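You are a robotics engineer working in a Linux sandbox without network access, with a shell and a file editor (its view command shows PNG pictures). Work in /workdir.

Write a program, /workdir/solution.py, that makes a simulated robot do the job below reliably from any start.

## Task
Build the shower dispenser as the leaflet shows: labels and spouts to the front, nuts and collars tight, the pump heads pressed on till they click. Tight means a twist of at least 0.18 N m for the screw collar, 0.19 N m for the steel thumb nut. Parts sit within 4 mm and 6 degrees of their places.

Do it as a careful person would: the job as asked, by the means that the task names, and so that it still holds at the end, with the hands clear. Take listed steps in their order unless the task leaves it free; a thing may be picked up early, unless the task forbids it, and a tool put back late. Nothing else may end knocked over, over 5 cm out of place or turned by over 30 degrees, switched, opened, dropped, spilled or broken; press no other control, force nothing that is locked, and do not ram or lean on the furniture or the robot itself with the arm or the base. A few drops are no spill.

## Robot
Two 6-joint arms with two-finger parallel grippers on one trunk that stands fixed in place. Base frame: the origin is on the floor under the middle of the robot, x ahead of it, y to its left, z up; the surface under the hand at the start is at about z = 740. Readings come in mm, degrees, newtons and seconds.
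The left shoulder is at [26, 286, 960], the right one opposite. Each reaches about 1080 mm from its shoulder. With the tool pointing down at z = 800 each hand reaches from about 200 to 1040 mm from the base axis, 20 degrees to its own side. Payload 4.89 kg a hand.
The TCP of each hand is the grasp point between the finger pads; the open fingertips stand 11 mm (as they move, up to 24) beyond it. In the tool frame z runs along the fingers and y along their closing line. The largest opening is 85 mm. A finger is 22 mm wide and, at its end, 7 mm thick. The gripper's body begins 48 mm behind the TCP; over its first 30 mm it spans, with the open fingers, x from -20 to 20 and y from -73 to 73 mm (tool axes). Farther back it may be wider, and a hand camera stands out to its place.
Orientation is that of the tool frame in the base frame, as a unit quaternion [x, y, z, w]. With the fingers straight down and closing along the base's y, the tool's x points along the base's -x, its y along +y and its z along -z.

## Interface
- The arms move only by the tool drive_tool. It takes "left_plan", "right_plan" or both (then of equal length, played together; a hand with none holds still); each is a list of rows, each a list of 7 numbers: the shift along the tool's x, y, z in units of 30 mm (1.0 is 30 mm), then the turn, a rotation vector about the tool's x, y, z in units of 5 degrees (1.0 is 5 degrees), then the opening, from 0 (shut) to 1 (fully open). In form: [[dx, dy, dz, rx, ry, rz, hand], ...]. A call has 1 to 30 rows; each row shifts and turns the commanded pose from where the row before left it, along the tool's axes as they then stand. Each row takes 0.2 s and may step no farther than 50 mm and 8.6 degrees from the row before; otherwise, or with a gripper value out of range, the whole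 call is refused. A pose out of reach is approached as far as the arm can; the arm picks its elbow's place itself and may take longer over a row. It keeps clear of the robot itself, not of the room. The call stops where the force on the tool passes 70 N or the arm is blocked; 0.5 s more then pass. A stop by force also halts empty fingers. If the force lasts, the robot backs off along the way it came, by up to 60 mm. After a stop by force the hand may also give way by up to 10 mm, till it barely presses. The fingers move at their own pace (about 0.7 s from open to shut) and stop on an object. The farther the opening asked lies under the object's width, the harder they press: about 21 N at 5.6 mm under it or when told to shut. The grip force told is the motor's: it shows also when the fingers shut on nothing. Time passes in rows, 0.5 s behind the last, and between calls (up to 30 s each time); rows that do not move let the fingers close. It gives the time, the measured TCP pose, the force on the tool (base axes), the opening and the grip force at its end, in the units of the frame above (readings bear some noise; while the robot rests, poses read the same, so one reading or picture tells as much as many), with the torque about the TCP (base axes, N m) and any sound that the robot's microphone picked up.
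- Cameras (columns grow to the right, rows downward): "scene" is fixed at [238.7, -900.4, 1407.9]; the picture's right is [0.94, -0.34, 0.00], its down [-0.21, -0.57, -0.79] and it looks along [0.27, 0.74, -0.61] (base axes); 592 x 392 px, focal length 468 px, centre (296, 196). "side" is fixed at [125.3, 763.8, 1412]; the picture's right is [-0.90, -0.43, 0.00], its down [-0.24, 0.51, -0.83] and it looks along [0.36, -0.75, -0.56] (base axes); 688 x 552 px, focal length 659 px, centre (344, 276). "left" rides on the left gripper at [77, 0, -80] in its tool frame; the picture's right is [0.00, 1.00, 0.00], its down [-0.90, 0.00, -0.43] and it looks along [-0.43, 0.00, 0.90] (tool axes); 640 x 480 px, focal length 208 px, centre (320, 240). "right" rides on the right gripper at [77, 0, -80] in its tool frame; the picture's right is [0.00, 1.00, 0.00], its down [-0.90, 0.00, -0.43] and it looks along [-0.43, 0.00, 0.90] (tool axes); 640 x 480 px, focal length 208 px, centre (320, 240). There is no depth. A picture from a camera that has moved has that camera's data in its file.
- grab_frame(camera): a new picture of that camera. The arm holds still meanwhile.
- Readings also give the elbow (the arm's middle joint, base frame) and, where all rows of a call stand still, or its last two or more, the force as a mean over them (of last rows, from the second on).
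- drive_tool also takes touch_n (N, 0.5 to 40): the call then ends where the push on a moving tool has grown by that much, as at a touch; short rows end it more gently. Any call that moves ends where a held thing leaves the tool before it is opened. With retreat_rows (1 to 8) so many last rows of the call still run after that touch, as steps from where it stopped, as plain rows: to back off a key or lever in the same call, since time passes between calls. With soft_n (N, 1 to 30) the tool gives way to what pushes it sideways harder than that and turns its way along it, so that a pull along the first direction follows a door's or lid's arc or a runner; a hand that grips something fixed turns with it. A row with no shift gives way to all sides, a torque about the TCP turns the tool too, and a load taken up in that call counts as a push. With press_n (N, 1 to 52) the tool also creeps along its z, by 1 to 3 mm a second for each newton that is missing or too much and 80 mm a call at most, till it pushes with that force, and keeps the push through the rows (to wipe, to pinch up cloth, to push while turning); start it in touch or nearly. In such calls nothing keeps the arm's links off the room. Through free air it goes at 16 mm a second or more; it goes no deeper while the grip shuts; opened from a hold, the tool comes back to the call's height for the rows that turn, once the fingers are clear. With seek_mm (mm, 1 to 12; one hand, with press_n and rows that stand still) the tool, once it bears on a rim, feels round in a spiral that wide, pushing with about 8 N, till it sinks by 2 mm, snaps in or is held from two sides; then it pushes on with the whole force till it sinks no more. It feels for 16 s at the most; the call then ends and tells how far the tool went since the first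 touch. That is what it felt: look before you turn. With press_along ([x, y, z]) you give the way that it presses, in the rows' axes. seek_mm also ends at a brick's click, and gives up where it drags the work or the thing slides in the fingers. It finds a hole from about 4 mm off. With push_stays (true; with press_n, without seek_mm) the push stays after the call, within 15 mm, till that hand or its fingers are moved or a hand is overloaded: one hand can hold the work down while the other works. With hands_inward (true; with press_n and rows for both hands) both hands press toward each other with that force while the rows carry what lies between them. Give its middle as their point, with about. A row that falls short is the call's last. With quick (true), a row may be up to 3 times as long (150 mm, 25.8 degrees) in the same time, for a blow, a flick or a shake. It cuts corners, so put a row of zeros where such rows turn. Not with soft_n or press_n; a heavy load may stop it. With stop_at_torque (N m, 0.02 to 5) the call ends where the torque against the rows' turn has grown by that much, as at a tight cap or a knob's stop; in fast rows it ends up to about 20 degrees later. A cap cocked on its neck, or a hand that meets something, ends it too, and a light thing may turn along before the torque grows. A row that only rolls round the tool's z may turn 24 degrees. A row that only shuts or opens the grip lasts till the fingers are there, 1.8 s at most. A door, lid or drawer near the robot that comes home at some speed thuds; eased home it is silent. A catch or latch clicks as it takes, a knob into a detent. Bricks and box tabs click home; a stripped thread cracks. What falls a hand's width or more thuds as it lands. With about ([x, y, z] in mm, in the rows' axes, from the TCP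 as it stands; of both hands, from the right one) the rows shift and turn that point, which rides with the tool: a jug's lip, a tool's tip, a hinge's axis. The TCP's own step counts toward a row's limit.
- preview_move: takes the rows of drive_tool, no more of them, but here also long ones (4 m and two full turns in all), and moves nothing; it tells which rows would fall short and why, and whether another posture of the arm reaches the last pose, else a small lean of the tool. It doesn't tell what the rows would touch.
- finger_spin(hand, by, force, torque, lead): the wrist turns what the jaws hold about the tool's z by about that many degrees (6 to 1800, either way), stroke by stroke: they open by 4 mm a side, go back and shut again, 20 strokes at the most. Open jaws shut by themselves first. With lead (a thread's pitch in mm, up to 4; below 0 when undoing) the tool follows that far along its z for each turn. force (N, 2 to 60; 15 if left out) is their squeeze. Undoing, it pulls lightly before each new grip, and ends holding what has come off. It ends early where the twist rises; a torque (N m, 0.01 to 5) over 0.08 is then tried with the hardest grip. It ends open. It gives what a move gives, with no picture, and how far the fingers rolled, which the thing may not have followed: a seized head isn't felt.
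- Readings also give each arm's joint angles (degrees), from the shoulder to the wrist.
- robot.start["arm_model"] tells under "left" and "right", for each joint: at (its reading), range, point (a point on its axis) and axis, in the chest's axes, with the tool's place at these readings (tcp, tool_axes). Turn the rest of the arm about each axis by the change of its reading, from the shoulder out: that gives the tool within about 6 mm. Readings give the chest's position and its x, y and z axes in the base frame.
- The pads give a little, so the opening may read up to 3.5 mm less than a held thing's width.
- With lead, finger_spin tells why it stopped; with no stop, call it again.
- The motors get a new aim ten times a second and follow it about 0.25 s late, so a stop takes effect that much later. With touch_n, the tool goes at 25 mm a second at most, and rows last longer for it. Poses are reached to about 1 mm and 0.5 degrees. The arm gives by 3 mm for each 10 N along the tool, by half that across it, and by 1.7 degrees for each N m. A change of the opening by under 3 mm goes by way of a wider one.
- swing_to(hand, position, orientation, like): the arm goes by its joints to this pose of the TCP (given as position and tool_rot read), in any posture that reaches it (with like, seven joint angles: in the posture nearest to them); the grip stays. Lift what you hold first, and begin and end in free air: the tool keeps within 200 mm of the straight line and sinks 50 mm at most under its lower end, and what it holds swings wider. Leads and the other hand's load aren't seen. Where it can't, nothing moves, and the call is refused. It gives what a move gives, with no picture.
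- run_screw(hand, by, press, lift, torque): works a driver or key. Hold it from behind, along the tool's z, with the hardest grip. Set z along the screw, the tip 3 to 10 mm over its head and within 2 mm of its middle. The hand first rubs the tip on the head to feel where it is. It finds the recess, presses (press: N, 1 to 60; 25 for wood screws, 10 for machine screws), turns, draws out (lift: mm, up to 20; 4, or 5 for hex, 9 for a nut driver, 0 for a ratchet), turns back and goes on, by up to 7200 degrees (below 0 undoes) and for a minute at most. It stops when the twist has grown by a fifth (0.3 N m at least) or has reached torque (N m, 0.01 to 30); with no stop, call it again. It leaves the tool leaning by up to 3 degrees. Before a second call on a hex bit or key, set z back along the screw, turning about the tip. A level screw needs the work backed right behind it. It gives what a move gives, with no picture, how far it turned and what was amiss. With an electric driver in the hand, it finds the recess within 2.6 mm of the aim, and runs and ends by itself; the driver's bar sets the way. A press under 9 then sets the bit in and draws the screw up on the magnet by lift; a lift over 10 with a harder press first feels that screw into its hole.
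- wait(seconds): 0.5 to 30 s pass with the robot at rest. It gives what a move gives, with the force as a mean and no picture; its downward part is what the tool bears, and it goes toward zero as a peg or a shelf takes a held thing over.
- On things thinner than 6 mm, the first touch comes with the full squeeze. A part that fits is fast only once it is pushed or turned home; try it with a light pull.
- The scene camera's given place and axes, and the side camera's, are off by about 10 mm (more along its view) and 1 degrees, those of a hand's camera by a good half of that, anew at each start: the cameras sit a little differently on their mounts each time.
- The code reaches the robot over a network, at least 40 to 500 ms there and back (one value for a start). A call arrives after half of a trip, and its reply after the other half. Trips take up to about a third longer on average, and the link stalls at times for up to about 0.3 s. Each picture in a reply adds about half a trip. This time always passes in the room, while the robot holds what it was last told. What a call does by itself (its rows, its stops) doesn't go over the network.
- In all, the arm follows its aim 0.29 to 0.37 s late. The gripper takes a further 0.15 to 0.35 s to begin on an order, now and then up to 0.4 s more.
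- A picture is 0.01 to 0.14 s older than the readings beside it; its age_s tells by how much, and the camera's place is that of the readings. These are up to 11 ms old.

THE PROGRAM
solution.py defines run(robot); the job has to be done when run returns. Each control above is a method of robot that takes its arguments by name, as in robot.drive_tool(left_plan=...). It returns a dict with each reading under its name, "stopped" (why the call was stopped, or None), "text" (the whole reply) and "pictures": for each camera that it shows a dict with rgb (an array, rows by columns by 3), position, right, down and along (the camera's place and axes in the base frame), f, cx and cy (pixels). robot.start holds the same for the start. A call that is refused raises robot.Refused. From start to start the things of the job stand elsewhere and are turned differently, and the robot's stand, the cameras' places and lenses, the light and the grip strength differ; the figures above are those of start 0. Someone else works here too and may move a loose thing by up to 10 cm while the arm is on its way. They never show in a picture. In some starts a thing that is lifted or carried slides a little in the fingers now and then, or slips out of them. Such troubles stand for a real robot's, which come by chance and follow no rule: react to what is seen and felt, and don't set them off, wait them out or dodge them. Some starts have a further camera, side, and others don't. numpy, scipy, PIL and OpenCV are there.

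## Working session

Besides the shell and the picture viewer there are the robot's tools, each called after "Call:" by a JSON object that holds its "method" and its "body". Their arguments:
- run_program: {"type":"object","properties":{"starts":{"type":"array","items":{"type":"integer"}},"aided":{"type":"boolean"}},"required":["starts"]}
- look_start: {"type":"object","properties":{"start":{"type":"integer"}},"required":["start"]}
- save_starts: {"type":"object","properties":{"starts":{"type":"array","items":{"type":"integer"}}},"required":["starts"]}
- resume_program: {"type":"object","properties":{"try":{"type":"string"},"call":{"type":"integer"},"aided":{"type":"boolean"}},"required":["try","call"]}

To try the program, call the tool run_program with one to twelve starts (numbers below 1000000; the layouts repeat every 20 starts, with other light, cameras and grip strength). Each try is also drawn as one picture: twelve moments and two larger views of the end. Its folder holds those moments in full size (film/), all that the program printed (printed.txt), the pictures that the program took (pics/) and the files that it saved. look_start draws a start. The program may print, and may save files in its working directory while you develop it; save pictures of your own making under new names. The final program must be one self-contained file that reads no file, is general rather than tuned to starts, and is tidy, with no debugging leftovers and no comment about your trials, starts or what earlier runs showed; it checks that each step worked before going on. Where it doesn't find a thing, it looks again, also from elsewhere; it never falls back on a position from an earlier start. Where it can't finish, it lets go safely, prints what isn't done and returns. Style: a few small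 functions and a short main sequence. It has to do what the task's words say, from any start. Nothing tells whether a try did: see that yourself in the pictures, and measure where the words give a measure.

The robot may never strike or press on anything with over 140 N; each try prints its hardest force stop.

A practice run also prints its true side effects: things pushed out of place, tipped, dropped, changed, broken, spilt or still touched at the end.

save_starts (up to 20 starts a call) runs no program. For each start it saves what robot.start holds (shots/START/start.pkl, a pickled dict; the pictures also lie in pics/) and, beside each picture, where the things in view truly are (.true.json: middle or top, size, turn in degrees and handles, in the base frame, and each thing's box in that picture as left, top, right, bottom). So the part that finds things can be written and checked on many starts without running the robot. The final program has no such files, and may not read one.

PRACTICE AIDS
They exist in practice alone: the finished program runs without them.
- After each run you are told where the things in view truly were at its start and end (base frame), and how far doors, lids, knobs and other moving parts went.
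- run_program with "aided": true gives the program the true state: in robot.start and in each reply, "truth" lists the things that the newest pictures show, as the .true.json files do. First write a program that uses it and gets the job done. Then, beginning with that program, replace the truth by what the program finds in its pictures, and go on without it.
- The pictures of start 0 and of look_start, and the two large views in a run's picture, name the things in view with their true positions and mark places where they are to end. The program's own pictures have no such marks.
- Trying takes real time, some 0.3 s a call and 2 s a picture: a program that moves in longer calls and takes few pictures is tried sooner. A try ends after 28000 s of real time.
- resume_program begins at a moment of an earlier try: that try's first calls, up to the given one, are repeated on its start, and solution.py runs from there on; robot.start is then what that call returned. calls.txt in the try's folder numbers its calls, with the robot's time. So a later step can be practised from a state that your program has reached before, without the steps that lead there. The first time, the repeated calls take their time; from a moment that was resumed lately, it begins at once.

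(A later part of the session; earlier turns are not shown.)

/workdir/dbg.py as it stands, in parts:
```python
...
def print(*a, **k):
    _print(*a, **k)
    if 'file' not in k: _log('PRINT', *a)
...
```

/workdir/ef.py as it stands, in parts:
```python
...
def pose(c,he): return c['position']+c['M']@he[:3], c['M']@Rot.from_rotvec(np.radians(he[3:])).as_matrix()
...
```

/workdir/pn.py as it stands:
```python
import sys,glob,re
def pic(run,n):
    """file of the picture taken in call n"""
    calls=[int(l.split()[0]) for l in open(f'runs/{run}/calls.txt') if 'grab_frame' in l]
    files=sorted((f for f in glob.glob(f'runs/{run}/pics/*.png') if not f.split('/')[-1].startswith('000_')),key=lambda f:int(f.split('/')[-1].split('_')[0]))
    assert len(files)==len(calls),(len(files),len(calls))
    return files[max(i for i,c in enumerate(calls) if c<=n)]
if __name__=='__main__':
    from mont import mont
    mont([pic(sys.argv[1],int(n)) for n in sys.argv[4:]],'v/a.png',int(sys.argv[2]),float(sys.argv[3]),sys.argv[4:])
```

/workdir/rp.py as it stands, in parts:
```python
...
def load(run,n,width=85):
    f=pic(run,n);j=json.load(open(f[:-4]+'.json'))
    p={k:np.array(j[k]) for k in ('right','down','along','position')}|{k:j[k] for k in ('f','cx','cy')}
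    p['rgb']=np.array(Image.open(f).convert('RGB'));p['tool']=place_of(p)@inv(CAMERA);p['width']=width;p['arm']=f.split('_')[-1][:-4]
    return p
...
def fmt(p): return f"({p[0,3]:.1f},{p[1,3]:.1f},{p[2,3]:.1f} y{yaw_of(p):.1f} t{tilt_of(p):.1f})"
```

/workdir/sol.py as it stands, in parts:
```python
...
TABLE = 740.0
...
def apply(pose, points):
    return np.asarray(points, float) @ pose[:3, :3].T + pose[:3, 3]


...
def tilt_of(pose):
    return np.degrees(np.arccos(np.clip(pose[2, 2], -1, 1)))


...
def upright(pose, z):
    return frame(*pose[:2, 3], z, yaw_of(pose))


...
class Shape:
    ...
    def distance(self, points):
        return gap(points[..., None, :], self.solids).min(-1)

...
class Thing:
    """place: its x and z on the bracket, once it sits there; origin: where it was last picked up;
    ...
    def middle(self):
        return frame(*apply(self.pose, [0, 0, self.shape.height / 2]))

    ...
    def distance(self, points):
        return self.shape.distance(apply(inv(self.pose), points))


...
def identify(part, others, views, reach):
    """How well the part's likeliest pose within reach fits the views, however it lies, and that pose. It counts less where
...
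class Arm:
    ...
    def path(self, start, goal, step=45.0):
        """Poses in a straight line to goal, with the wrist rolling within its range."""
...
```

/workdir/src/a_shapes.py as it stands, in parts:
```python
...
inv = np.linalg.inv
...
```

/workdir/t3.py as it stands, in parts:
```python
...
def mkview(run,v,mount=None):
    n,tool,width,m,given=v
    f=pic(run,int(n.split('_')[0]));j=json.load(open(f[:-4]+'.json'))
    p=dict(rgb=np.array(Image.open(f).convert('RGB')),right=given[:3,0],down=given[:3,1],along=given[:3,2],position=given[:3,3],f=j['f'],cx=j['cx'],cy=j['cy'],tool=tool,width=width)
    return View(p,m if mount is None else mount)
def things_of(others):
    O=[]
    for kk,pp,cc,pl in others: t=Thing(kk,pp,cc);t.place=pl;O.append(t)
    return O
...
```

```bash
cd /workdir; cat src/e_*.py
```

```text
# ---------------------------------------------------------------- handling one part

# tips: the fingertips' height over the part's foot; width: as gripped; wide, loose: the openings to take it and
# to let it go; turns: the hand's yaws on it; spins: the yaws that it may have in its place; stops: heights over
# its place at which to take aim; proud: how far over its place it rests before it is screwed or pressed home
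Handling = namedtuple('Handling', 'tips width wide loose turns spins stops proud')
HANDLING = {
    'bottle': Handling(64, 50, 72, 60, SIDES, (0,), (24,), 0),
    'bar': Handling(1.5, 40, 54, 50, (0, 180), (0, 180), (32,), 0),
    'nut': Handling(2.5, 24, 44, 36, ANY, ANY, (21,), 6),
    'pump': Handling(97, 12, 34, 30, ANY, ANY, (97, 42), 0),
    'collar': Handling(3, 33, 52, 44, ANY, ANY, (48, 20), 6),
    'head': Handling(3, 24, 44, 36, ANY[4:9] + ANY[16:21], (0,), (14,), 5),
}
# Where a part that has fallen over can be taken, the best first: the place on its axis,
# its width there, and how far past the axis the fingertips reach.
WAISTS = {
    'bottle': [*((z, 50, depth) for depth in (14, 2, -12) for z in (62, 40, 18)), (101, 24, 6)],
    'bar': [(4, 40, 2.5)],
    'nut': [(9.5, 24, 5), (9.5, 24, 2)],
    'pump': [(110.5, 12, 6), (110.5, 12, 2.5), (80, 15, 3)],
    'collar': [(9, 33, 7), (9, 33, 2.5)],
    'head': [(-2, 24, 2), (-4, 24, 2), (8, 24, 3)],
}
SPOUT = (15, 7.4, 4)
# pose: the hand's, in the part's frame; flaw: how much worse it is than the best hold
Hold = namedtuple('Hold', 'pose width wide flaw')
# goal: the part's pose at the end; on the way to a seat, its pose against that seat
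Route = namedtuple('Route', 'arm hold goal')


def from_above(kind, turn):
    how = HANDLING[kind]
    return Hold(frame(z=how.tips + fingertip(how.width), yaw=turn) @ DOWN, how.width, how.wide, 0)


def off_table(hand, width):
    """The hand's pose, raised as far as its fingers need to clear the table."""
    lowest = min(apply(hand, fingers(opening))[:, 2].min() for opening in (width, width + 12))
    return raised(hand, max(0, TABLE + 1 - lowest))


def holds(part, pose, aslant):
    """The ways to take the part in this pose: from above if it stands, else aslant, or by its two ends."""
    turns, height, found = HANDLING[part.kind].turns, part.shape.height, []
    if tilt_of(pose) < 3 and not aslant:
        return [from_above(part.kind, turn) for turn in turns]
    ways = [(frame(yaw=turn) @ DOWN @ nudge([0, 0, 0, 0, lean, 0]), WAISTS[part.kind])
            for turn, lean in product({*SIDES, *turns[::2]}, range(-180, 180, 18))]
    if height < 30:
        ways += [(frame(yaw=turn) @ nudge([0, 0, 0, side, 0, 0]), [(height / 2, height, 5)]) for turn in ANY for side in (90, -90)]
    if part.kind == 'head':
        ways += [(frame(0, -27, 0, turn) @ DOWN @ nudge([0, 0, 0, 0, lean, 0]), [SPOUT])
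                 for turn, lean in product((90, -90), range(-180, 180, 18))]
    for way, waists in ways:
        for rank, (z, width, depth) in enumerate(waists if (pose @ way)[2, 2] < -0.5 else ()):
            hand = pose @ frame(z=z) @ way @ frame(z=depth - fingertip(width))
            hold = inv(pose) @ off_table(hand, width)
            lift = (pose @ hold - hand)[2, 3]
            if lift < 10 and part.shape.distance(apply(hold, np.vstack([fingers(width + 3), HOUSING]))).min() > 0.2:
                found.append(Hold(hold, width, width + 12, 0.2 * rank))
    return found


def rate(bench, arm, part, hand, opening):
    """How well the hand can hold the part there: its clearance on the way down, less a little for awkwardness."""
    leans = hand[2, 2] > -0.99
    if hand[2, 2] > -0.5 or not arm.reaches(raised(hand, HANDLING[part.kind].stops[0] + 10)) or leans and arm.cramped(hand):
        return -np.inf
    body, rises = arm.body(hand), range(0, 100 if leans else 1, 12)
    points = np.vstack([body, apply(hand, fingers(opening))])
    swept = np.vstack([points + [0, 0, rise] for rise in rises])
    room = min(bench.clearance(swept, part, least=12), body[:, 2].min() - TABLE - 5)
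    return room - abs(arm.twist(hand)) / 200 - max(0, 1 - arm.spare(hand) / 100) - (1 + hand[2, 2]) - 3 * abs(hand[2, 1])


def takes(bench, part, pose, aslant=False):
    """The ways in which an arm can take the part in this pose, each as (rating, arm, hold), the best first."""
    rated = []
    for hold in holds(part, pose, aslant):
        hand = pose @ hold.pose
        misses = sum(alike(hand, miss) for miss in part.misses)
        rated += [(rate(bench, arm, part, hand, hold.wide) - hold.flaw - 2 * misses, arm, hold) for arm in bench.arms]
    return sorted((way for way in rated if way[0] > 0.5), key=itemgetter(0), reverse=True)


def plan(bench, part, start, seat):
    """The best route for taking the part from start to this seat, or None."""
    how, best = HANDLING[part.kind], (2, None)
    for take, arm, hold in takes(bench, part, start):
        for spin in (frame(yaw=yaw) for yaw in how.spins if 0.9 * take + 1.1 > best[0]):
            put = rate(bench, arm, part, seat @ spin @ hold.pose, how.loose)
            best = max(best, (0.8 * min(take, put) + 0.1 * (take + put), Route(arm, hold, spin)), key=itemgetter(0))
    return best[1]


def free_spots(bench, part):
    """Places of bare table, those midway between the arms first."""
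    first, spots = bench.all('rest')[0].pose[0, 3] - 60, []
    poses = [frame(x, y, TABLE) for x in np.arange(first, 750, 30) for y in range(-420, 421, 30)]
    for pose in sorted(poses, key=lambda pose: -min(arm.spare(pose @ DOWN) for arm in bench.arms)):
        if all(apart(pose, other) > 50 for other in (part.middle, *part.stops, *spots)):
            if bench.clearance(apply(pose, np.vstack([dots(part.shape.radius, 10), [0, 0, 10]])), part) > 35:
                spots.append(pose)
    return spots[:12]


def detours(bench, part):
    """Routes to bare table: first those that leave the part upright, then those that leave it on its side."""
    spots, ways = free_spots(bench, part), takes(bench, part, part.pose, aslant=True)
    for angle, (_, arm, hold) in product((90, -90) if part.kind == 'pump' else (0, 90, -90), ways):
        lie = part.shape.laid(hold.pose[:3, int(abs(hold.pose[2, 1]) < 0.5)] * angle)
        for spot in spots if (lie @ hold.pose)[2, 2] < -0.5 else ():
            goals = [spot @ frame(yaw=yaw) @ lie for yaw in ANY]
            rated = [(rate(bench, arm, part, off_table(goal @ hold.pose, hold.width), 85), goal) for goal in goals]
            for put, goal in sorted(rated, key=itemgetter(0), reverse=True):
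                if put > 8 and bench.clearance(apply(goal, part.shape.points), part) > 20:
                    yield Route(arm, hold, goal)


def inspect(bench, arm, part):
    """Goes over the part and finds it precisely, from other sides too if need be."""
    for twist in (0, 60, -60):
        bench.go(arm, bench.vantage(arm, part.middle, max(930, part.top + 90), twist=twist))
        view = arm.look()
        if bench.spot(part, [view]):
            return bench.watch(view, part)
        if part.stands:
            bench.spot(part, [view], 120, 180)
    raise Trouble(f'the {part.kind} is not where it was')


def regard(arm, view):
    """Measures how the held part sits in the fingers; tells how far it has slid sideways. One view can't tell a
    small part's slide toward the camera from one along the fingers, so only long parts are fitted freely."""
    part, before, trials = arm.held, arm.held.pose, []
    for z in (0, 3, -3, 7, 12, 18):
        part.pose = arm.pose @ frame(z=z) @ arm.grip
        turn = 10 * (part.kind in ('bottle', 'bar'))
        trials.append((fit(part, [view], slack=(0, 0, 4, 0, 0, turn), about=arm.pose) - 0.05 * bool(z), part.pose))
    share, part.pose = max([(0.35, before), *trials], key=itemgetter(0))
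    pose = part.pose
    if part.kind not in ('bottle', 'bar', 'pump') or refit(part, [view], slack=(4, 0.5, 4, 0, 2, turn), about=arm.pose) < share + 0.1:
        part.pose = pose
    arm.grip = inv(arm.pose) @ part.pose
    ends = part.shape.outline(np.zeros(3))[:, 0]
    return np.linalg.norm((apply(part.pose, ends) - apply(before, ends))[:, :2], axis=1).max()


def overlap(part, hand):
    """How far the fingers of the hand in this pose reach below the part's top."""
    return part.top - apply(hand, fingers(HANDLING[part.kind].width))[:, 2].min()


def grasp(bench, arm, part, hold):
    hand = part.pose @ hold.pose
    over = overlap(part, hand) + 12
    arm.opening = hold.wide
    bench.go(arm, raised(hand, over + 25))
    if not bench.spot(part, [arm.look()], turn=25) or not alike(hand, part.pose @ hold.pose):
        part.misses.append(hand)
        raise Trouble(f'the {part.kind} is not seen where it was')
    hand = part.pose @ hold.pose
    arm.settle(raised(hand, over), 1)
    arm.move(raised(hand, 1), step=5, touch_n=8)
    if arm.pose[2, 3] - hand[2, 3] < 4.5:
        arm.settle(hand, 0.8)
        arm.set_opening(0)
    if abs(arm.width - hold.width) > 4:
        part.misses.append(hand)
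        raise Trouble(f'the fingers have missed the {part.kind}')
    view = arm.look()
    part.pose = arm.pose @ frame(0, -(inv(arm.pose) @ part.pose)[1, 3]) @ inv(arm.pose) @ part.pose
    refit(part, [view], slack=(1.2, 0.5, 0, 0, 0, 3 * (part.kind in ('bottle', 'bar'))), about=arm.pose)
    arm.hold(part)


def take(bench, arm, part, hold):
    grasp(bench, arm, part, hold)
    part.origin, arm.clicked = part.pose, False
    if arm.move(raised(arm.pose, 10), step=5, touch_n=20)['stopped']:
        arm.held = None
        raise Trouble(f'the {part.kind} is held fast')
    arm.move(raised(arm.pose, HANDLING[part.kind].stops[0]), step=12)


def let_go(arm, part, opening=0):
    """Opens the fingers and lifts them clear of the part."""
    arm.held = None
    arm.set_opening(opening or HANDLING[part.kind].loose)
    arm.move(raised(arm.pose, overlap(part, arm.pose) + 25), step=15)


def offer(bench, arm, goal):
    """Brings the held part down onto goal; tells how far over it the part has come to rest."""
    part, how = arm.held, HANDLING[arm.held.kind]

    def aim(height):
        return raised(goal, height) @ inv(arm.grip)

    def height():
        return part.pose[2, 3] - goal[2, 3]

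    bench.go(arm, aim(how.stops[0] + 25))
    regard(arm, arm.look())
    for stop, following in zip(how.stops, (*how.stops[1:], -2)):
        for _ in range(4):
            arm.settle(aim(stop))
            if regard(arm, arm.look()) < 0.6:
                break
        arm.lower(aim(following), 5)
        if height() > max(following, how.proud, 4) + 2.5:
            arm.drive([np.eye(4)] * 3, press_n=6, seek_mm=3, press_along=(-arm.pose[2, :3]).tolist())
            arm.lower(raised(arm.pose, min(-0.5, following - height())), 5)
        if height() > max(following, how.proud, 4) + 2.5:
            break
    return height()


def set_down(bench, arm, goal, opening=0):
    part = arm.held
    offer(bench, arm, off_table(goal @ inv(arm.grip), arm.width) @ arm.grip)
    let_go(arm, part, opening)
    part.pose = goal


def locate_assembly(bench, arm):
    """Finds the bracket with all that is on it, looking square across it."""
    for back in (80, 30, 110):
        pose = bench.bracket.pose
        bench.go(arm, bench.vantage(arm, pose, 950, back, yaw_of(pose) + np.array([90, -90])))
        view = arm.look()
        if bench.spot_assembly(view):
            return
        bench.spot_assembly(view, 120, 60)
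    raise Trouble('the bracket does not show clearly')


def sight(bench, route, place):
    """Takes a small part near its place and finds the assembly from there; tells whether it could."""
    arm = route.arm
    hand = raised(bench.seat(place) @ route.goal @ route.hold.pose, HANDLING[arm.held.kind].stops[0] + 55)
    bench.go(arm, bench.vantage(arm, hand, hand[2, 3], 15, [yaw_of(hand)]))
    return bench.spot_assembly(arm.look())


def insert(bench, route, place):
    """Puts the held part in its place, as far as it goes by itself, and keeps hold of it."""
    arm, part, how = route.arm, route.arm.held, HANDLING[route.arm.held.kind]
    for attempt in range(3):
        if attempt or part.kind not in ('bottle', 'bar') and not sight(bench, route, place):
            locate_assembly(bench, arm)
        height = offer(bench, arm, bench.seat(place) @ route.goal)
        if height < max(how.proud, 4) + 2.5:
            return
        arm.move(raised(arm.pose, how.stops[0] + 15 - height), step=10)
    raise Trouble(f'the {part.kind} does not go into its place')


def leads_on(bench, part, pose, place):
    """Whether the part, put down in this pose, would be a step nearer to its place."""
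    if part.stands or part.kind == 'pump':
        return bool(plan(bench, part, pose, bench.seat(place)))
    righting = (rating for rating, _, hold in takes(bench, part, pose) if hold.pose[2, 2] < -0.5 and hold.pose[2, 0] > 0)
    return tilt_of(pose) < 3 or next(righting, 0) > 9


def drags(bench, part):
    """Ways to draw the part to a roomier place on the table with the shut fingertips, each as (rating, arm, hand, shift)."""
    solids, points = part.shape.solids, apply(part.pose, part.shape.points)
    top = frame(*part.shape.over(part.pose, solids[[solids[:, 3:6].prod(1).argmax()], :3])[0])
    room, spots = bench.clearance(points, part), free_spots(bench, part)
    for shift in dots(50, 0)[::3] if spots and points[:, 2].min() < TABLE + 30 else ():
        rooms = [bench.clearance(points + shift * share, part) for share in (0.25, 0.5, 0.75, 1)]
        if min(rooms) > min(room, 6) - 1.5:
            gain = rooms[-1] - room - 0.3 * min(apart(frame(*shift) @ top, spot) - apart(top, spot) for spot in spots[:1])
            for arm, yaw, lean in product(bench.arms, ANY, (0, 18, -18, 36, -36, 54, -54)):
                hand = top @ frame(yaw=yaw) @ DOWN @ nudge([0, 0, 0, 0, lean, 0]) @ frame(11 * np.sign(lean), 0, -fingertip(0))
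                if (rating := min(rate(bench, arm, part, pose, 0) for pose in (hand, frame(*shift) @ hand))) > 1:
                    yield gain + 3 * rating - abs(lean) / 5, arm, hand, shift


def drag(bench, arm, part, hand, shift):
    arm.opening = 0
    bench.go(arm, raised(hand, 50))
    arm.settle(raised(hand, 12), 1)
    arm.lower(raised(hand, -8), 4)
    arm.move(frame(*shift) @ arm.pose, step=5, press_n=6, press_along=(-arm.pose[2, :3]).tolist())
    arm.move(raised(arm.pose, 70), step=15)
    part.pose = frame(*shift) @ part.pose


def relay(bench, part, place):
    """Puts the part where a hand can take it on from: on bare table, an upright pump in a free bottle."""
    if part.kind == 'pump' and part.stands:
        for neck in ((x, place[1]) for x in POCKETS):
            vacant = all(apart(bench.seat(neck), pump.pose) > 20 for pump in bench.all('pump'))
            route = vacant and plan(bench, part, part.pose, bench.seat(neck))
            if route and plan(bench, part, bench.seat(neck), bench.seat(place)):
                take(bench, route.arm, part, route.hold)
                insert(bench, route, neck)
                let_go(route.arm, part)
                part.pose = bench.seat(neck)
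                return
    else:
        routes = [*islice(detours(bench, part), 100)]
        for arm, hold, goal in chain((route for route in routes if leads_on(bench, part, route.goal, place)), routes):
            part.stops.append(goal)
            take(bench, arm, part, hold)
            set_down(bench, arm, goal, 85)
            return part.stands or bench.find(part)
        if way := max(drags(bench, part), key=itemgetter(0), default=None):
            drag(bench, way[1], part, *way[2:])
            return bench.find(part)
    raise Trouble(f'no hand can get at the {part.kind}')


def bring(bench, part, place):
    """Takes the part to its place, by way of other spots if need be; gives the arm that holds it."""
    for _ in range(4):
        route = plan(bench, part, part.pose, bench.seat(place))
        arm = route.arm if route else bench.nearest_arm(part.pose)
        arm.opening = 85.0 if part.kind in ('bottle', 'bar') else HANDLING[part.kind].wide + 10
        if part.kind in ('bottle', 'bar'):
            locate_assembly(bench, arm)
        inspect(bench, arm, part)
        if part.kind in ('pump', 'bar') or part.stands and (part.kind != 'bottle' or bench.face_label(arm, part)):
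            if route := plan(bench, part, part.pose, bench.seat(place)):
                take(bench, route.arm, part, route.hold)
                insert(bench, route, place)
                return route.arm
        relay(bench, part, place)
    raise Trouble(f'no hand can bring the {part.kind} to its place')
```

```bash
cd /workdir; cat src/f_*.py; cat t18.py; cat x3.py x4.py; cat dbg.py | head -120
```

```text
# ---------------------------------------------------------------- the job

PARTS = Counter(bottle=3, bar=1, nut=2, pump=3, collar=3, head=3)
PITCHES = {'nut': 1, 'collar': 3}
TIGHT = 0.3


def tighten(bench, arm, part, seat):
    """Screws the part home, with the hand centred on the thread; takes it off again if it does not run true."""
    how, pitch = HANDLING[part.kind], PITCHES[part.kind]
    axis = frame(*(seat + part.pose)[:2, 3] / 2, seat[2, 3] + how.proud)
    arm.held = None
    arm.set_opening(how.loose)
    arm.settle(axis @ from_above(part.kind, yaw_of(arm.pose)).pose, 0.3)
    travel, tight = 0, False
    for _ in range(6):
        if not tight and travel < how.proud + 3:
            reply = arm.spin(by=min(1800, (how.proud + 3.5 - travel) * 360 / pitch), torque=TIGHT, lead=pitch)
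            travel += reply['fingers rolled'] * pitch / 360
            tight = 'rose to the torque' in (reply['stopped'] or '')
    if tight and travel > how.proud - 1.5:
        return let_go(arm, part)
    for _ in range(4):
        arm.spin(by=-1800, torque=2 * TIGHT, lead=-pitch)
        if abs(arm.width - how.width) < 4:
            part.pose = arm.pose @ inv(from_above(part.kind, 0).pose)
            arm.hold(part)
            break
    raise Trouble(f'the {part.kind} has not run home on its thread')


def press_on(bench, arm, part, seat):
    """Takes hold of the head anew where it rests on its stem, turns its spout to the front and presses it till it clicks."""
    how, turn = HANDLING[part.kind], yaw_of(inv(arm.grip))
    let_go(arm, part)
    if not arm.clicked:
        part.pose = raised(seat, how.proud)
        grasp(bench, arm, part, from_above(part.kind, turn))
        arm.settle(frame(*part.pose[:3, 3], yaw_of(seat)) @ inv(arm.grip))
        arm.lower(raised(arm.pose, -how.proud - 8), 19)
        let_go(arm, part)
    if not arm.clicked:
        arm.set_opening(0)
        arm.lower(raised(arm.pose, -45), 30)
        arm.move(raised(arm.pose, 35), step=15)
    if not arm.clicked:
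        raise Trouble('the head has not clicked')


def leave(bench, arm, part, seat):
    let_go(arm, part)


def confirm(bench, arm, part, backs=(0, 60, -40)):
    """Checks by sight that the part sits in its place, and leaves its pose as seen."""
    arm.opening = 85
    for back in backs:
        bench.go(arm, bench.vantage(arm, part.pose, part.pose[2, 3] + part.shape.height + 70, back))
        view = arm.look()
        if bench.spot_assembly(view) and bench.spot(part, [view], 6) and apart(part.pose, bench.seat(part.place)) < 3.5:
            return True
    return False


def point_spout(bench, head):
    """Turns the head on its stem till, seen from straight above, its spout points to the front; tells whether it does."""
    for _ in range(5):
        try:
            if confirm(bench, bench.nearest_arm(head.pose), head, (70, 40, 0)):
                seat = bench.seat(head.place)
                askew = wrap(yaw_of(head.pose) - yaw_of(seat))
                if abs(askew) < 3.5:
                    return True
                if route := plan(bench, head, head.pose, seat):
                    grasp(bench, route.arm, head, route.hold)
                    route.arm.move(head.pose @ frame(yaw=-askew) @ inv(route.arm.grip), stop_at_torque=0.2)
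                    let_go(route.arm, head)
                    head.pose = seat
        except Trouble as trouble:
            print(f'Trouble: {trouble}.')
            withdraw(bench, head)
    return False


def withdraw(bench, part):
    """Opens the fingers and lifts the hands clear; a leaning hand that can't rise as it is straightens on the way."""
    for arm in bench.arms:
        arm.held = None
        for pose in (arm.pose, frame(*arm.pose[:3, 3], arm.heading(arm.pose) + arm.twist(arm.pose)) @ DOWN):
            with suppress(Trouble):
                if arm.pose[2, 3] < 950:
                    arm.set_opening(max(arm.width, HANDLING[part.kind].loose))
                    arm.move(arm.climb(pose, 950)[0], step=15)
                break


def recover(bench, part):
    """Frees the hands after a step that failed; a part that is still held goes back where it came from."""
    part.place = None
    for arm in bench.arms:
        with suppress(Trouble):
            if arm.held:
                set_down(bench, arm, part.origin)
        with suppress(Trouble):
            if arm.held:
                arm.lower(raised(arm.pose, TABLE - arm.pose[2, 3]), 5)
    withdraw(bench, part)


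def install(bench, part, place):
    finish = {'nut': tighten, 'collar': tighten, 'head': press_on}.get(part.kind, leave)
    for attempt in range(8):
        try:
            if attempt and not bench.find(part):
                break
            arm = bring(bench, part, place)
            finish(bench, arm, part, bench.seat(place))
            part.place, part.pose = place, bench.seat(place)
            if confirm(bench, arm, part):
                return
            if finish is not leave:
                return print(f'A {part.kind} is fast, but does not show clearly in its place.')
            raise Trouble(f'the {part.kind} is not seen in its place')
        except Trouble as trouble:
            print(f'Trouble: {trouble}.')
            recover(bench, part)
    raise Trouble(f'a {part.kind} could not be fitted')


def make_room(bench, bar):
    """Pushes the empty bracket off the bar, from inside its middle pocket, till a hand will fit between the two."""
    hand = apply(bar.pose @ from_above('bar', 0).pose, np.vstack([fingers(HANDLING['bar'].wide), HOUSING]))
    filled = [('bracket', frame()), *(('bottle', frame(x, 0, 8)) for x in POCKETS)]
    arm = bench.nearest_arm(bench.bracket.pose)
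    for _ in range(3):
        locate_assembly(bench, arm)
        start = bench.bracket.pose
        away = -np.sign(apply(inv(start), bar.pose[:3, 3])[1])
        distance = next((y for y in range(50) if all(
            Thing(kind, start @ frame(0, y * away) @ place).distance(hand).min() > 2.5 for kind, place in filled)), 50)
        if distance < 2:
            return
        inside = min((start @ frame(z=14 + fingertip(15), yaw=yaw) @ DOWN for yaw in (90, -90)), key=lambda pose: abs(arm.twist(pose)))
        arm.opening = 15
        bench.go(arm, raised(inside, 40))
        arm.lower(inside, 8)
        for push in (distance + 18, distance + 14):
            arm.move(frame(*start[:3, 1] * away * push) @ inside, step=4, touch_n=40)
        arm.move(raised(arm.pose, 80))
        arm.opening = 85
        bench.shift_assembly(start @ frame(0, away * (distance + 3)))


def build(bench):
    bench.survey()
    _, rack, bench.bracket, *bottles = (bench.pick(kind, colour) for kind, colour, *_ in STOCK[:6])
    bench.bracket.place = (0, 0)
    make_room(bench, bench.pick('bar'))
    for bottle, x in zip(bottles, POCKETS):
        install(bench, bottle, (x, 8))
    install(bench, bench.pick('bar'), (0, 93))
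    for x in STUDS:
        install(bench, bench.pick('nut'), (x, 101))
    for kind, z in (('pump', 29), ('collar', 108), ('head', 141)):
        for x in sorted(POCKETS, key=lambda x: -apart(bench.seat((x, z)), rack.pose)):
            install(bench, bench.pick(kind), (x, z))
    if not all([point_spout(bench, head) for head in bench.all('head')]):
        raise Trouble('not all spouts are seen to point to the front')


def run(robot):
    bench = Bench(robot)
    try:
        build(bench)
        print('The dispenser is built.')
    except Trouble as trouble:
        missing = PARTS - Counter(thing.kind for thing in bench.mounted())
        print(f'The dispenser is not finished: {trouble}. Still to fit: {", ".join(missing.elements()) or "nothing"}.')
    for arm in bench.arms:
        with suppress(Trouble):
            bench.travel(arm, bench.berth(arm))
from t3 import *
from rp import fmt
import time
class R: start={f'{a}_{k}':v for a in('left','right') for k,v in(('position',[500,0,1000]),('tool_rot',[0,1,0,0]),('gripper_width',85))}|{'text':''}
for spec in sys.argv[1:]:
    r,ns=spec.split(':');run='037_start'+r if len(r)==3 else r
    for n,k,c,p0,p,q,others,opt,views,truth in pickle.load(open(f'runs/{run}/snaps.pkl','rb')):
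        if 'identify' not in opt or str(n) not in ns.split(','): continue
        b=Bench(R);O=things_of(others);t=Thing(k,p0,c);q1,t.pose=identify(t,O,[mkview(run,v) for v in views],opt['identify'])
        if tilt_of(t.pose)<8: t.pose=upright(t.pose,t.pose[2,3] if t.pose[2,3]>TABLE+3 else TABLE)
        b.things=O+[t];b.bracket=b.all('bracket')[0];t0=time.process_time()
        print(r,n,k,f'{q1:.2f}',fmt(t.pose),'room',round(b.clearance(apply(t.pose,t.shape.points),t),1),'bracket',fmt(b.bracket.pose),'leaflet',fmt(b.all('leaflet')[0].pose))
        W=takes(b,t,t.pose,True);print('  takes',len(W),[(round(w[0],1),w[1].name,w[2].width) for w in W[:3]])
        D=[*islice(detours(b,t),3)];print('  detours',[(d.arm.name,d.hold.width,fmt(d.goal)) for d in D[:1]],f'{time.process_time()-t0:.0f}s')
        G=sorted(drags(b,t),key=itemgetter(0));print('  drags',len(G),[(round(g[0],1),g[1].name,fmt(g[2]),g[3].round()) for g in G[-1:]],f'{time.process_time()-t0:.0f}s',flush=True)

# ======== experiment: let parts fall on purpose during the job
_drive = Arm.drive; _X = dict(rng=None, plan={})
def _dropping(arm, steps, **options):
    part = arm.held
    if _X['rng'] is None and arm.mount.any(): _X['rng'] = np.random.default_rng(int(abs(arm.mount[0]) * 1e4))
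    if part and not options and len(steps) > 1:
        rng = _X['rng']
        if id(part) not in _X['plan']:
            _X['plan'][id(part)] = rng.uniform(40, 420) if rng.random() < CHANCE.get(part.kind, 0) else 1e9
        way = np.cumsum([np.linalg.norm(s[:3, 3]) for s in steps]); left = _X['plan'][id(part)]
        if way[-1] > left:
            k = int(np.searchsorted(way, left)); _X['plan'][id(part)] = 1e9
            rows = [[*s[:3, 3] / 30, *Rotation.from_matrix(s[:3, :3]).as_rotvec(degrees=True) / 5, 0 if i < k - 1 else (arm.width + 25) / 85] for i, s in enumerate(steps[:k + 2][:30])]
            arm.read(arm.robot.drive_tool(**{arm.name + '_plan': np.array(rows).tolist()}))
            arm.held = None; _log('DROP', part.kind, _fmt(part.pose))
            raise Trouble(f'the {part.kind} was let fall')
        _X['plan'][id(part)] = left - way[-1]
    return _drive(arm, steps, **options)
Arm.drive = _dropping
_install = install
def install(bench, part, place):
    if part.kind == STOP: raise Trouble('end of test')
    _install(bench, part, place)

# ======== experiment: turn one head askew before the spouts are checked
_point = point_spout; _Y = []
def point_spout(bench, head):
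    if not _Y:
        _Y.append(1); rng = np.random.default_rng(int(abs(bench.arms[0].mount[0]) * 1e4))
        h = bench.all('head')[rng.integers(3)]; a = rng.choice([-1, 1]) * rng.choice([7, 12, 25, 50, 75, 120])
        h.pose = bench.seat(h.place); goal = h.pose @ frame(yaw=a); route = plan(bench, h, h.pose, goal)
        if route:
            _log('ASKEW', h.place, a); grasp(bench, route.arm, h, route.hold)
            route.arm.move(frame(*h.pose[:3, 3], yaw_of(goal)) @ inv(route.arm.grip), stop_at_torque=0.2); let_go(route.arm, h)
        h.pose = bench.seat(h.place)
    return _point(bench, head)


# ======== development logging
import time as _time, traceback as _tb, pickle as _pk
_LOG = open('log.txt', 'w', buffering=1); _S = dict(t=0, truth=[], n=0, snaps=[])
def _log(*a): print(f"[{_S['t']:.0f} #{_S['n']}]", *a, file=_LOG)
def _fmt(p): return f"({p[0,3]:.1f},{p[1,3]:.1f},{p[2,3]:.1f} y{yaw_of(p):.1f} t{tilt_of(p):.1f})"
def _true(thing):
    c = apply(thing.pose, [0, {'head': -11.7, 'bracket': 2}.get(thing.kind, 0), thing.shape.height / 2])
    T = [t for t in _S['truth'] if [k for k in ('bracket','bottle','bar','nut','collar','head','pump','leaflet','') if k in t['name']][0] == thing.kind]
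    if not T: return ''
    t = min(T, key=lambda t: np.linalg.norm(c - t['centre']))
    return f" err{np.round(c - t['centre'], 1).tolist()} Tyaw {t['yaw']} Ttilt {t['tilt']}"
class _Robot:
    def __init__(s, r): s.r = r; s.start = r.start; s.Refused = r.Refused
    def __getattr__(s, name):
        f = getattr(s.r, name)
        def call(**k):
            r = f(**k); _S['n'] += 1
            if 'time' in r: _S['t'] = r['time']
            if name == 'grab_frame': _S['truth'] = r.get('truth', [])
            opts = {a: b for a, b in k.items() if 'plan' not in a}
            if name != 'grab_frame':
                h = k.get('hand') or ('left' if 'left_plan' in k else 'right')
                extra = [l for l in r['text'].split('\n') if not l.startswith(('left_', 'right_', 'chest', 'time', 'left joints', 'right joints', 'truth'))]
                if opts or extra:
                    _log('   ', h[0], name if name != 'drive_tool' else '', opts, r[h + '_position'], 'F', r[h + '_ft_force'], 'w', r[h + '_gripper_width'], ' | '.join(extra).replace("the force on the tool changed by as much as was asked; the commanded pose now lies on the row's line, as far along as the tool got", 'TOUCH')[:330])
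            return r
        return call
def _wrap(owner, name, after=None, before=None):
    f = getattr(owner, name) if owner else globals()[name]
    def g(*a, **k):
        if before: _log(name, before(*a, **k))
        r = f(*a, **k)
        if after: _log(name, after(r, *a, **k))
        return r
    setattr(owner, name, g) if owner else globals().__setitem__(name, g)
_refit = refit
def refit(thing, views, others=(), **k):
    p0 = thing.pose; q = _refit(thing, views, others, **k); _S['q'] = round(q, 2)
    _S['snaps'].append((_S['n'], thing.kind, thing.colour, p0, thing.pose, q, [(o.kind, o.pose, o.colour, o.place) for o in others], k, [(v.n, v.tool, v.width, v.mount_, v.given) for v in views], _S['truth']))
    return q
_scan = scan
def scan(*a, **k):
    _S['q'] = None
    for i, p in enumerate(_scan(*a, **k)):
        if not i: _S['sc'] = round(p[0], 2)
        yield p
_identify = identify
def identify(part, others, views, reach):
    n = len(_S['snaps']); p0 = part.pose; r = _identify(part, others, views, reach); del _S['snaps'][n:]
    _S['snaps'].append((_S['n'], part.kind, part.colour, p0, r[1], r[0], [(o.kind, o.pose, o.colour, o.place) for o in others], dict(identify=reach), [(v.n, v.tool, v.width, v.mount_, v.given) for v in views], _S['truth']))
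    _log('identify', part.kind, reach, f"q {r[0]:.2f}", _fmt(r[1]), _true(Thing(part.kind, r[1]))); return r
_vi = View.__init__
def _init(s, picture, mount):
    _vi(s, picture, mount); s.n, s.tool, s.width, s.mount_ = picture['n'], picture['tool'], picture['width'], np.copy(mount)
View.__init__ = _init
_pic = Arm.picture
Arm.picture = lambda s: _pic(s) | {'n': f"{_S['n']:03d}_{s.name}"}
_wrap(Bench, 'spot', after=lambda r, b, t, v, reach=12, *a, **k: f"{t.kind} r{reach} {r} sc {_S['sc']} q {_S['q']} {_fmt(t.pose)}{_true(t)}")
_wrap(Bench, 'find', before=lambda b, t: t.kind)
_wrap(Bench, 'calibrate', after=lambda r, b, arm, p: f"{arm.name} {arm.mount.round(2).tolist()} {r and _fmt(r.pose)}")
_wrap(Bench, 'take_stock', after=lambda r, b, v: ' '.join(f"{t.kind}{_fmt(t.pose)}" for t in b.things))
_wrap(None, 'print_on', after=lambda r, b, side, *a: f"{side} {r}")
def _g(arm):
    g = arm.grip @ frame(z=HANDLING[arm.held.kind].tips + fingertip(HANDLING[arm.held.kind].width)); z = g[:3, 2]
    return f"in hand {g[:3,3].round(1).tolist()} lean x{np.degrees(z[0]):.1f} y{np.degrees(z[1]):.1f} turn {yaw_of(inv(arm.grip)):.1f}"
_wrap(None, 'regard', after=lambda r, arm, v: f"{arm.held.kind} slid {r:.1f} sc 0 q {fit(Thing(arm.held.kind, arm.held.pose), [v], slack=(.01,0,0,0,0,0), reaches=(1.2,)):.2f} w {arm.width} {_g(arm)} {_fmt(arm.held.pose)}{_true(arm.held)}")
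_wrap(Bench, 'spot_assembly', after=lambda r, b, v, reach=8, *a: f"r{reach} {r} sc {_S['sc']} q {_S['q']} {_fmt(b.bracket.pose)}{_true(b.bracket)}")
_wrap(None, 'install', before=lambda b, p, pl: f"==== {p.kind} {p.colour} {_fmt(p.pose)} -> {pl} {_fmt(b.seat(pl))}")
_wrap(None, 'grasp', before=lambda b, arm, p, hold: f"{arm.name} {_fmt(hold.pose)} w{hold.width} hand {_fmt(p.pose @ hold.pose)} twist {arm.twist(p.pose @ hold.pose):.0f}")
_wrap(None, 'set_down', before=lambda b, arm, goal, *a: f"{_fmt(goal)} hand {_fmt(goal @ inv(arm.grip))} twist {arm.twist(goal @ inv(arm.grip)):.0f}")
_wrap(None, 'offer', after=lambda r, b, arm, goal: f"{arm.held.kind} rests {r:.1f} off {apart(arm.held.pose, goal):.1f}")
_wrap(None, 'confirm', after=lambda r, b, arm, p, *a: f"{p.kind} {r} sc {_S['sc']} q {_S['q']}{_true(p)} yaw {yaw_of(p.pose):.1f}")
for _n in ('relay', 'recover', 'make_room', 'point_spout'): _wrap(None, _n, before=lambda *a: '')
_print = print
def print(*a, **k):
    _print(*a, **k)
    if 'file' not in k: _log('PRINT', *a)
_run = run
def run(robot):
    try: _run(_Robot(robot))
    except Exception: _log(_tb.format_exc()); _print(_tb.format_exc()[-600:])
    _pk.dump(_S['snaps'], open('snaps.pkl', 'wb')); _log('cpu', _time.process_time())
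```

```bash
cd /workdir; export OMP_NUM_THREADS=1 OPENBLAS_NUM_THREADS=1; cat src/[a-z]_*.py > sol.py
cat > t19.py <<'E'
from t3 import *
from rp import fmt
import time
class R: start={f'{a}_{k}':v for a in('left','right') for k,v in(('position',[500,0,1000]),('tool_rot',[0,1,0,0]),('gripper_width',85))}|{'text':''}
out={}
for spec in sys.argv[1:]:
    r,ns=spec.split(':');run='037_start'+r if len(r)==3 else r
    for n,k,c,p0,p,q,others,opt,views,truth in pickle.load(open(f'runs/{run}/snaps.pkl','rb')):
        if 'identify' not in opt or str(n) not in ns.split(','): continue
        O=things_of(others);t=Thing(k,p0,c);q1,t.pose=identify(t,O,[mkview(run,v) for v in views],opt['identify'])
        if tilt_of(t.pose)<8: t.pose=upright(t.pose,t.pose[2,3] if t.pose[2,3]>TABLE+3 else TABLE)
        out[r]=(k,c,t.pose,others,truth)
        print(r,n,k,f'{q1:.2f}',fmt(t.pose))
        pts=apply(t.pose,t.shape.points)
        for o in O:
            d=o.distance(pts).min()
            if d<40: print('    near',o.kind,fmt(o.pose),round(d,1))
        for x in truth:
            if np.linalg.norm(np.array(x['centre'])-t.middle[:3,3])<150: print('    true',x['name'],x['centre'],x['yaw'],x['tilt'])
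pickle.dump(out,open('hard.pkl','wb'))
E
python t19.py 413:236 419:647 415:478 411:181 417:781 410:365; cat t3.py
```

```text
413 236 bar 0.75 (477.6,-40.3,756.4 y-83.4 t51.7)
    near rest (413.7,-50.2,740.0 y-90.0 t0.0) 5.2
    near bracket (516.6,-33.3,740.0 y-83.4 t0.0) 6.0
    near bottle (507.6,44.2,748.0 y-83.4 t0.0) 2.1
    near bottle (516.6,-33.3,748.0 y-83.4 t0.0) 2.1
    near bottle (525.6,-110.8,748.0 y-83.4 t0.0) 2.1
    true dispenser bracket [519.0, -33.0, 799.0] -83.0 0
    true orange shampoo bottle [509.0, 44.0, 804.0] -84.0 0
    true cream conditioner bottle [517.0, -33.0, 804.0] -84.0 0
    true green body wash bottle [527.0, -111.0, 804.0] -83.0 0
    true lock bar [474.0, -41.0, 758.0] -83.0 52
419 647 head 0.56 (638.3,-6.9,841.8 y-99.4 t0.0)
    near bar (629.7,-35.2,833.0 y-90.9 t0.0) 0.8
    near bottle (631.0,42.8,748.0 y-90.9 t0.0) 15.5
    near bottle (629.7,-35.2,748.0 y-90.9 t0.0) 5.3
    near pump (629.7,-35.2,769.0 y-90.9 t0.0) 6.7
    near pump (631.0,42.8,769.0 y-90.9 t0.0) 27.1
    near collar (631.0,42.8,848.0 y-90.9 t0.0) 22.4
    near collar (629.7,-35.2,848.0 y-90.9 t0.0) 1.1
    near head (630.6,43.0,881.0 y-90.8 t0.0) 33.7
    true dispenser bracket [631.0, -35.0, 799.0] -91.0 0
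    true orange shampoo bottle [630.0, 44.0, 804.0] -91.0 0
    true pump [630.0, -35.0, 830.0] -59.0 0
    true cream conditioner bottle [629.0, -35.0, 804.0] -88.0 0
    true pump [630.0, 43.0, 830.0] -62.0 0
    true green body wash bottle [628.0, -113.0, 804.0] -90.0 0
    true pump [628.0, -113.0, 830.0] -78.0 0
    true lock bar [630.0, -34.0, 837.0] -91.0 0
    true screw collar [630.0, 44.0, 857.0] -107.0 0
    true pump head [627.0, -6.0, 851.0] -99.0 0
    true screw collar [629.0, -35.0, 857.0] -72.0 0
    true pump head [618.0, 43.0, 891.0] -91.0 0
    true screw collar [628.0, -113.0, 857.0] -73.0 0
    true steel thumb nut [631.0, 102.0, 848.0] -113.0 0
415 478 pump 0.62 (788.5,-155.7,742.1 y106.9 t83.6)
    near leaflet (756.8,-87.8,740.0 y-74.3 t0.0) -8.1
    true pump [771.0, -98.0, 749.0] 19.0 84
411 181 bar 0.77 (709.4,25.1,740.0 y93.0 t0.0)
    near bracket (790.2,58.2,740.0 y83.8 t0.0) 1.7
    near bottle (781.8,-19.3,748.0 y83.8 t0.0) 22.0
    near bottle (790.2,58.2,748.0 y83.8 t0.0) 34.4
    near collar (673.3,-112.3,740.0 y-89.7 t0.0) 6.8
    near head (688.0,152.5,740.0 y177.8 t0.0) -6.6
    true dispenser bracket [788.0, 58.0, 799.0] 84.0 0
    true orange shampoo bottle [782.0, -19.0, 804.0] 84.0 0
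    true cream conditioner bottle [790.0, 58.0, 804.0] 83.0 0
    true lock bar [709.0, 25.0, 744.0] -87.0 0
    true screw collar [673.0, -112.0, 749.0] -81.0 0
417 781 head 0.60 (663.1,180.4,860.6 y69.1 t176.1)
    near bar (657.2,70.7,833.0 y85.6 t0.0) -0.5
    near bracket (657.2,70.7,740.0 y85.6 t0.0) 12.2
    near bottle (663.2,148.4,748.0 y85.6 t0.0) 7.5
    near pump (663.2,148.4,769.0 y85.6 t0.0) 8.8
    near collar (663.2,148.4,848.0 y85.6 t0.0) 3.5
    near nut (667.7,207.3,841.0 y85.6 t0.0) 2.3
    true dispenser bracket [656.0, 71.0, 799.0] 86.0 0
    true cream conditioner bottle [658.0, 70.0, 804.0] 88.0 0
    true pump [664.0, 148.0, 830.0] -59.0 0
    true green body wash bottle [664.0, 148.0, 804.0] 87.0 0
    true pump [658.0, 71.0, 830.0] 9.0 0
    true lock bar [657.0, 71.0, 837.0] -94.0 0
    true pump head [674.0, 177.0, 851.0] -109.0 180
    true screw collar [658.0, 70.0, 857.0] -93.0 0
    true screw collar [664.0, 148.0, 857.0] -72.0 0
    true steel thumb nut [668.0, 207.0, 848.0] -43.0 0
410 365 nut 0.68 (704.1,133.5,754.4 y89.7 t172.4)
    near bracket (685.9,-61.5,740.0 y-88.4 t0.0) 24.6
    true orange shampoo bottle [683.0, 17.0, 804.0] -90.0 0
    true steel thumb nut [705.0, 134.0, 747.0] 138.0 180
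import pickle,glob,sys,json
from sol import *
from pn import pic
from PIL import Image
def mkview(run,v,mount=None):
    n,tool,width,m,given=v
    f=pic(run,int(n.split('_')[0]));j=json.load(open(f[:-4]+'.json'))
    p=dict(rgb=np.array(Image.open(f).convert('RGB')),right=given[:3,0],down=given[:3,1],along=given[:3,2],position=given[:3,3],f=j['f'],cx=j['cx'],cy=j['cy'],tool=tool,width=width)
    return View(p,m if mount is None else mount)
def things_of(others):
    O=[]
    for kk,pp,cc,pl in others: t=Thing(kk,pp,cc);t.place=pl;O.append(t)
    return O
def assemblies(run,arm):
    """(n, view, mounted things, others, pose, q, truth)"""
    S=pickle.load(open(f'runs/{run}/snaps.pkl','rb'));last=None;out=[]
    for n,k,c,p0,p,q,others,opt,views,truth in S:
        if k=='assembly':
            if arm in views[0][0] and last is not None:
                b=[t for t in last if t.kind=='bracket'][0];b.place=(0,0)
                M=[Thing(t.kind,p@frame(t.place[0],0,t.place[1]),t.colour) for t in last if t.place]
                out.append((n,mkview(run,views[0]),np.copy(views[0][3]),M,things_of(others),p,q,truth))
        elif any(o[0]=='bracket' for o in others): last=things_of(others)
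    return out
if __name__=='__main__':
  for spec in sys.argv[1:]:
    run,arm=spec.split(':');A=assemblies(run,arm);print(spec,A[0][2].round(2))
    mount=A[0][2].copy()
    for n,v,m,M,O,p,q,truth in A:
        t=[t for t in truth if 'bracket' in t['name']][0]
        err=lambda p:(apply(p,[0,2,59])[:2]-t['centre'][:2]).round(1)
        w=joined(M,p,v);q0=fit(w,[v],O);e0=err(w.pose)
        mm=m.copy();q1=fit(w,[v],O,slack=ON_TABLE+(0,0,2,.5,.5,0),mount=mm)
        print(n,f'{q:.2f} {q0:.2f}',e0,f'-> {q1:.2f}',err(w.pose),(mm-m).round(2))
```

```bash
cd /workdir; python pn.py 037_start415 3 0.9 476 477 478 474 472 470; ls runs/037_start415/pics | awk -F_ '$1>=465 && $1<=480' | grep png; grep -n "DROP\|PRINT" runs/037_start415/log.txt | head -20
```

```text
470_right.png
478_right.png
41:[194 #112] DROP bottle (728.3,193.0,788.6 y-31.0 t0.5)
42:[194 #112] PRINT Trouble: the bottle was let fall.
134:[468 #286] DROP nut (585.5,202.7,866.9 y-104.4 t0.6)
135:[468 #286] PRINT Trouble: the nut was let fall.
216:[1006 #444] DROP pump (602.7,-37.0,922.4 y-69.1 t0.6)
217:[1006 #444] PRINT Trouble: the pump was let fall.
231:[1276 #532] PRINT Trouble: the left arm fell short: None.
254:[1752 #695] PRINT Trouble: no hand can get at the pump.
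275:[2150 #827] PRINT Trouble: no hand can get at the pump.
296:[2553 #961] PRINT Trouble: no hand can get at the pump.
317:[2958 #1094] PRINT Trouble: no hand can get at the pump.
337:[3331 #1216] PRINT Trouble: no hand can get at the pump.
357:[3706 #1339] PRINT Trouble: no hand can get at the pump.
359:[3710 #1341] PRINT The dispenser is not finished: a pump could not be fitted. Still to fit: pump, pump, collar, collar, collar, head, head, head.
```

View /workdir/v/a.png

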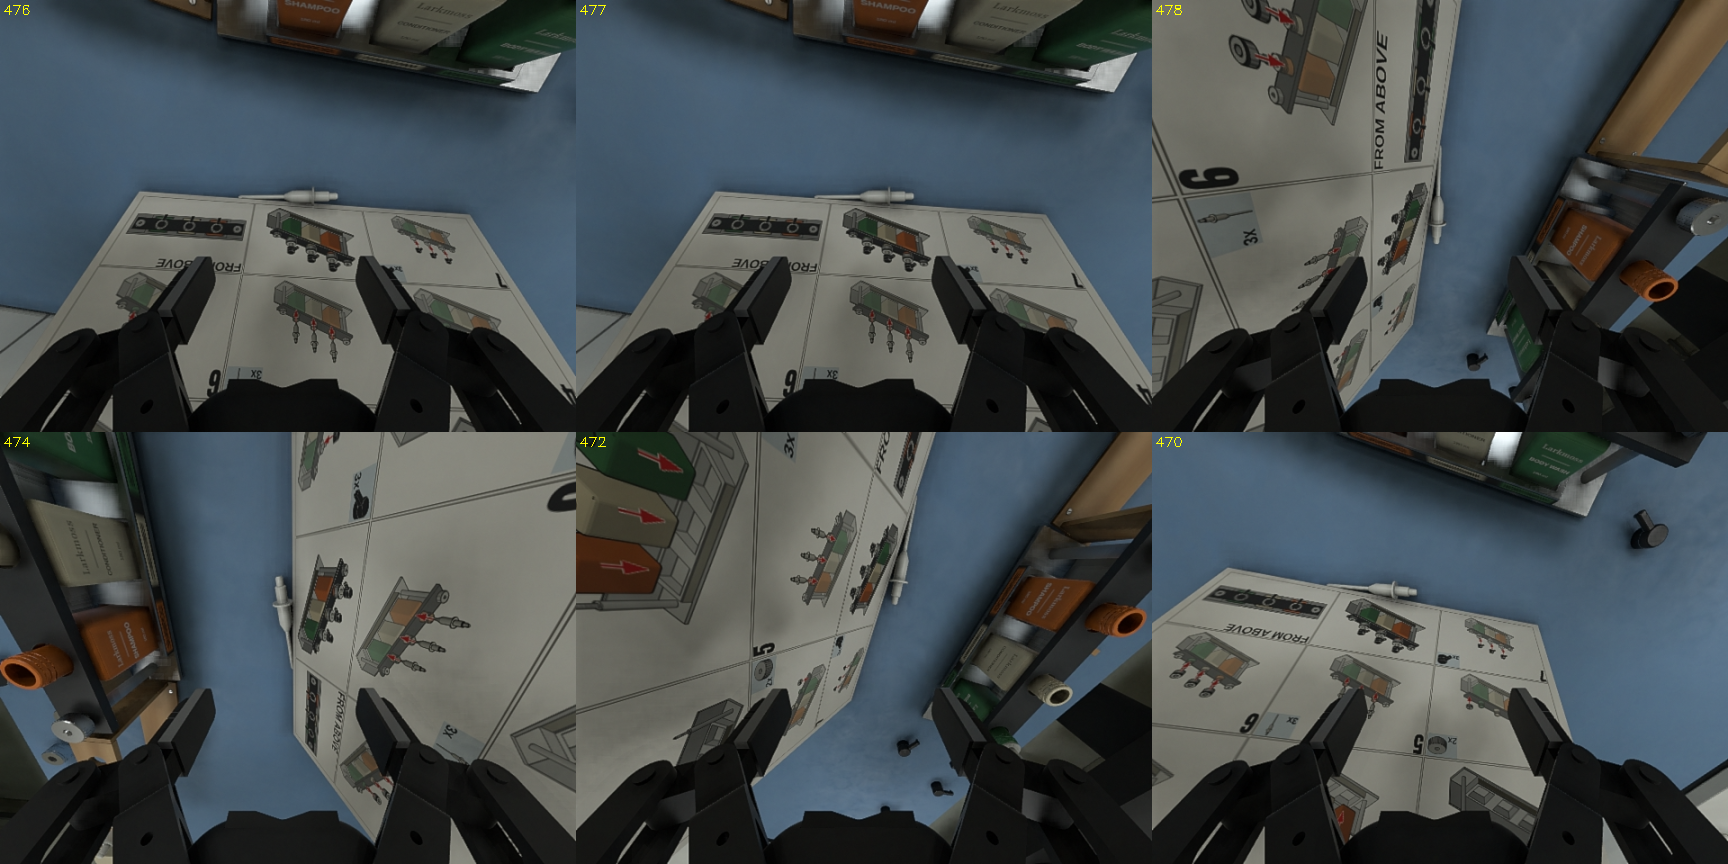

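```bash
cd /workdir; export OMP_NUM_THREADS=1 OPENBLAS_NUM_THREADS=1; cat > t20.py <<'E'
from t3 import *
from rp import fmt
for r in range(410,420):
    S=pickle.load(open(f'runs/037_start{r}/snaps.pkl','rb'))
    L=[o for s in S[-3:] for o in s[6] if o[0]=='leaflet']
    T=[t for s in S for t in s[-1] if 'leaflet' in t['name']]
    if L and T:
        t=T[0];print(r,fmt(L[0][1]),t['centre'],t['yaw'],t.get('tilt'),t.get('size'),apply(inv(L[0][1]),t['centre']).round(1))
print(t)
E
python t20.py; python - <<'E'
import json
for t in json.load(open('/workdir/start0/pics/000_scene.true.json')) if __import__('os').path.exists('/workdir/start0/pics/000_scene.true.json') else []: print(t)
E
ls shots/0 shots/0/pics | head -30
```

```text
shots/0:
pics
start.pkl

shots/0/pics:
000_left.json
000_left.png
000_left.true.json
000_right.json
000_right.png
000_right.true.json
000_scene.json
000_scene.png
000_scene.true.json
000_side.json
000_side.png
000_side.true.jsonTraceback (most recent call last):
  File "/workdir/t20.py", line 9, in <module>
    print(t)
          ^
NameError: name 't' is not defined. Did you mean: 'T'?
```

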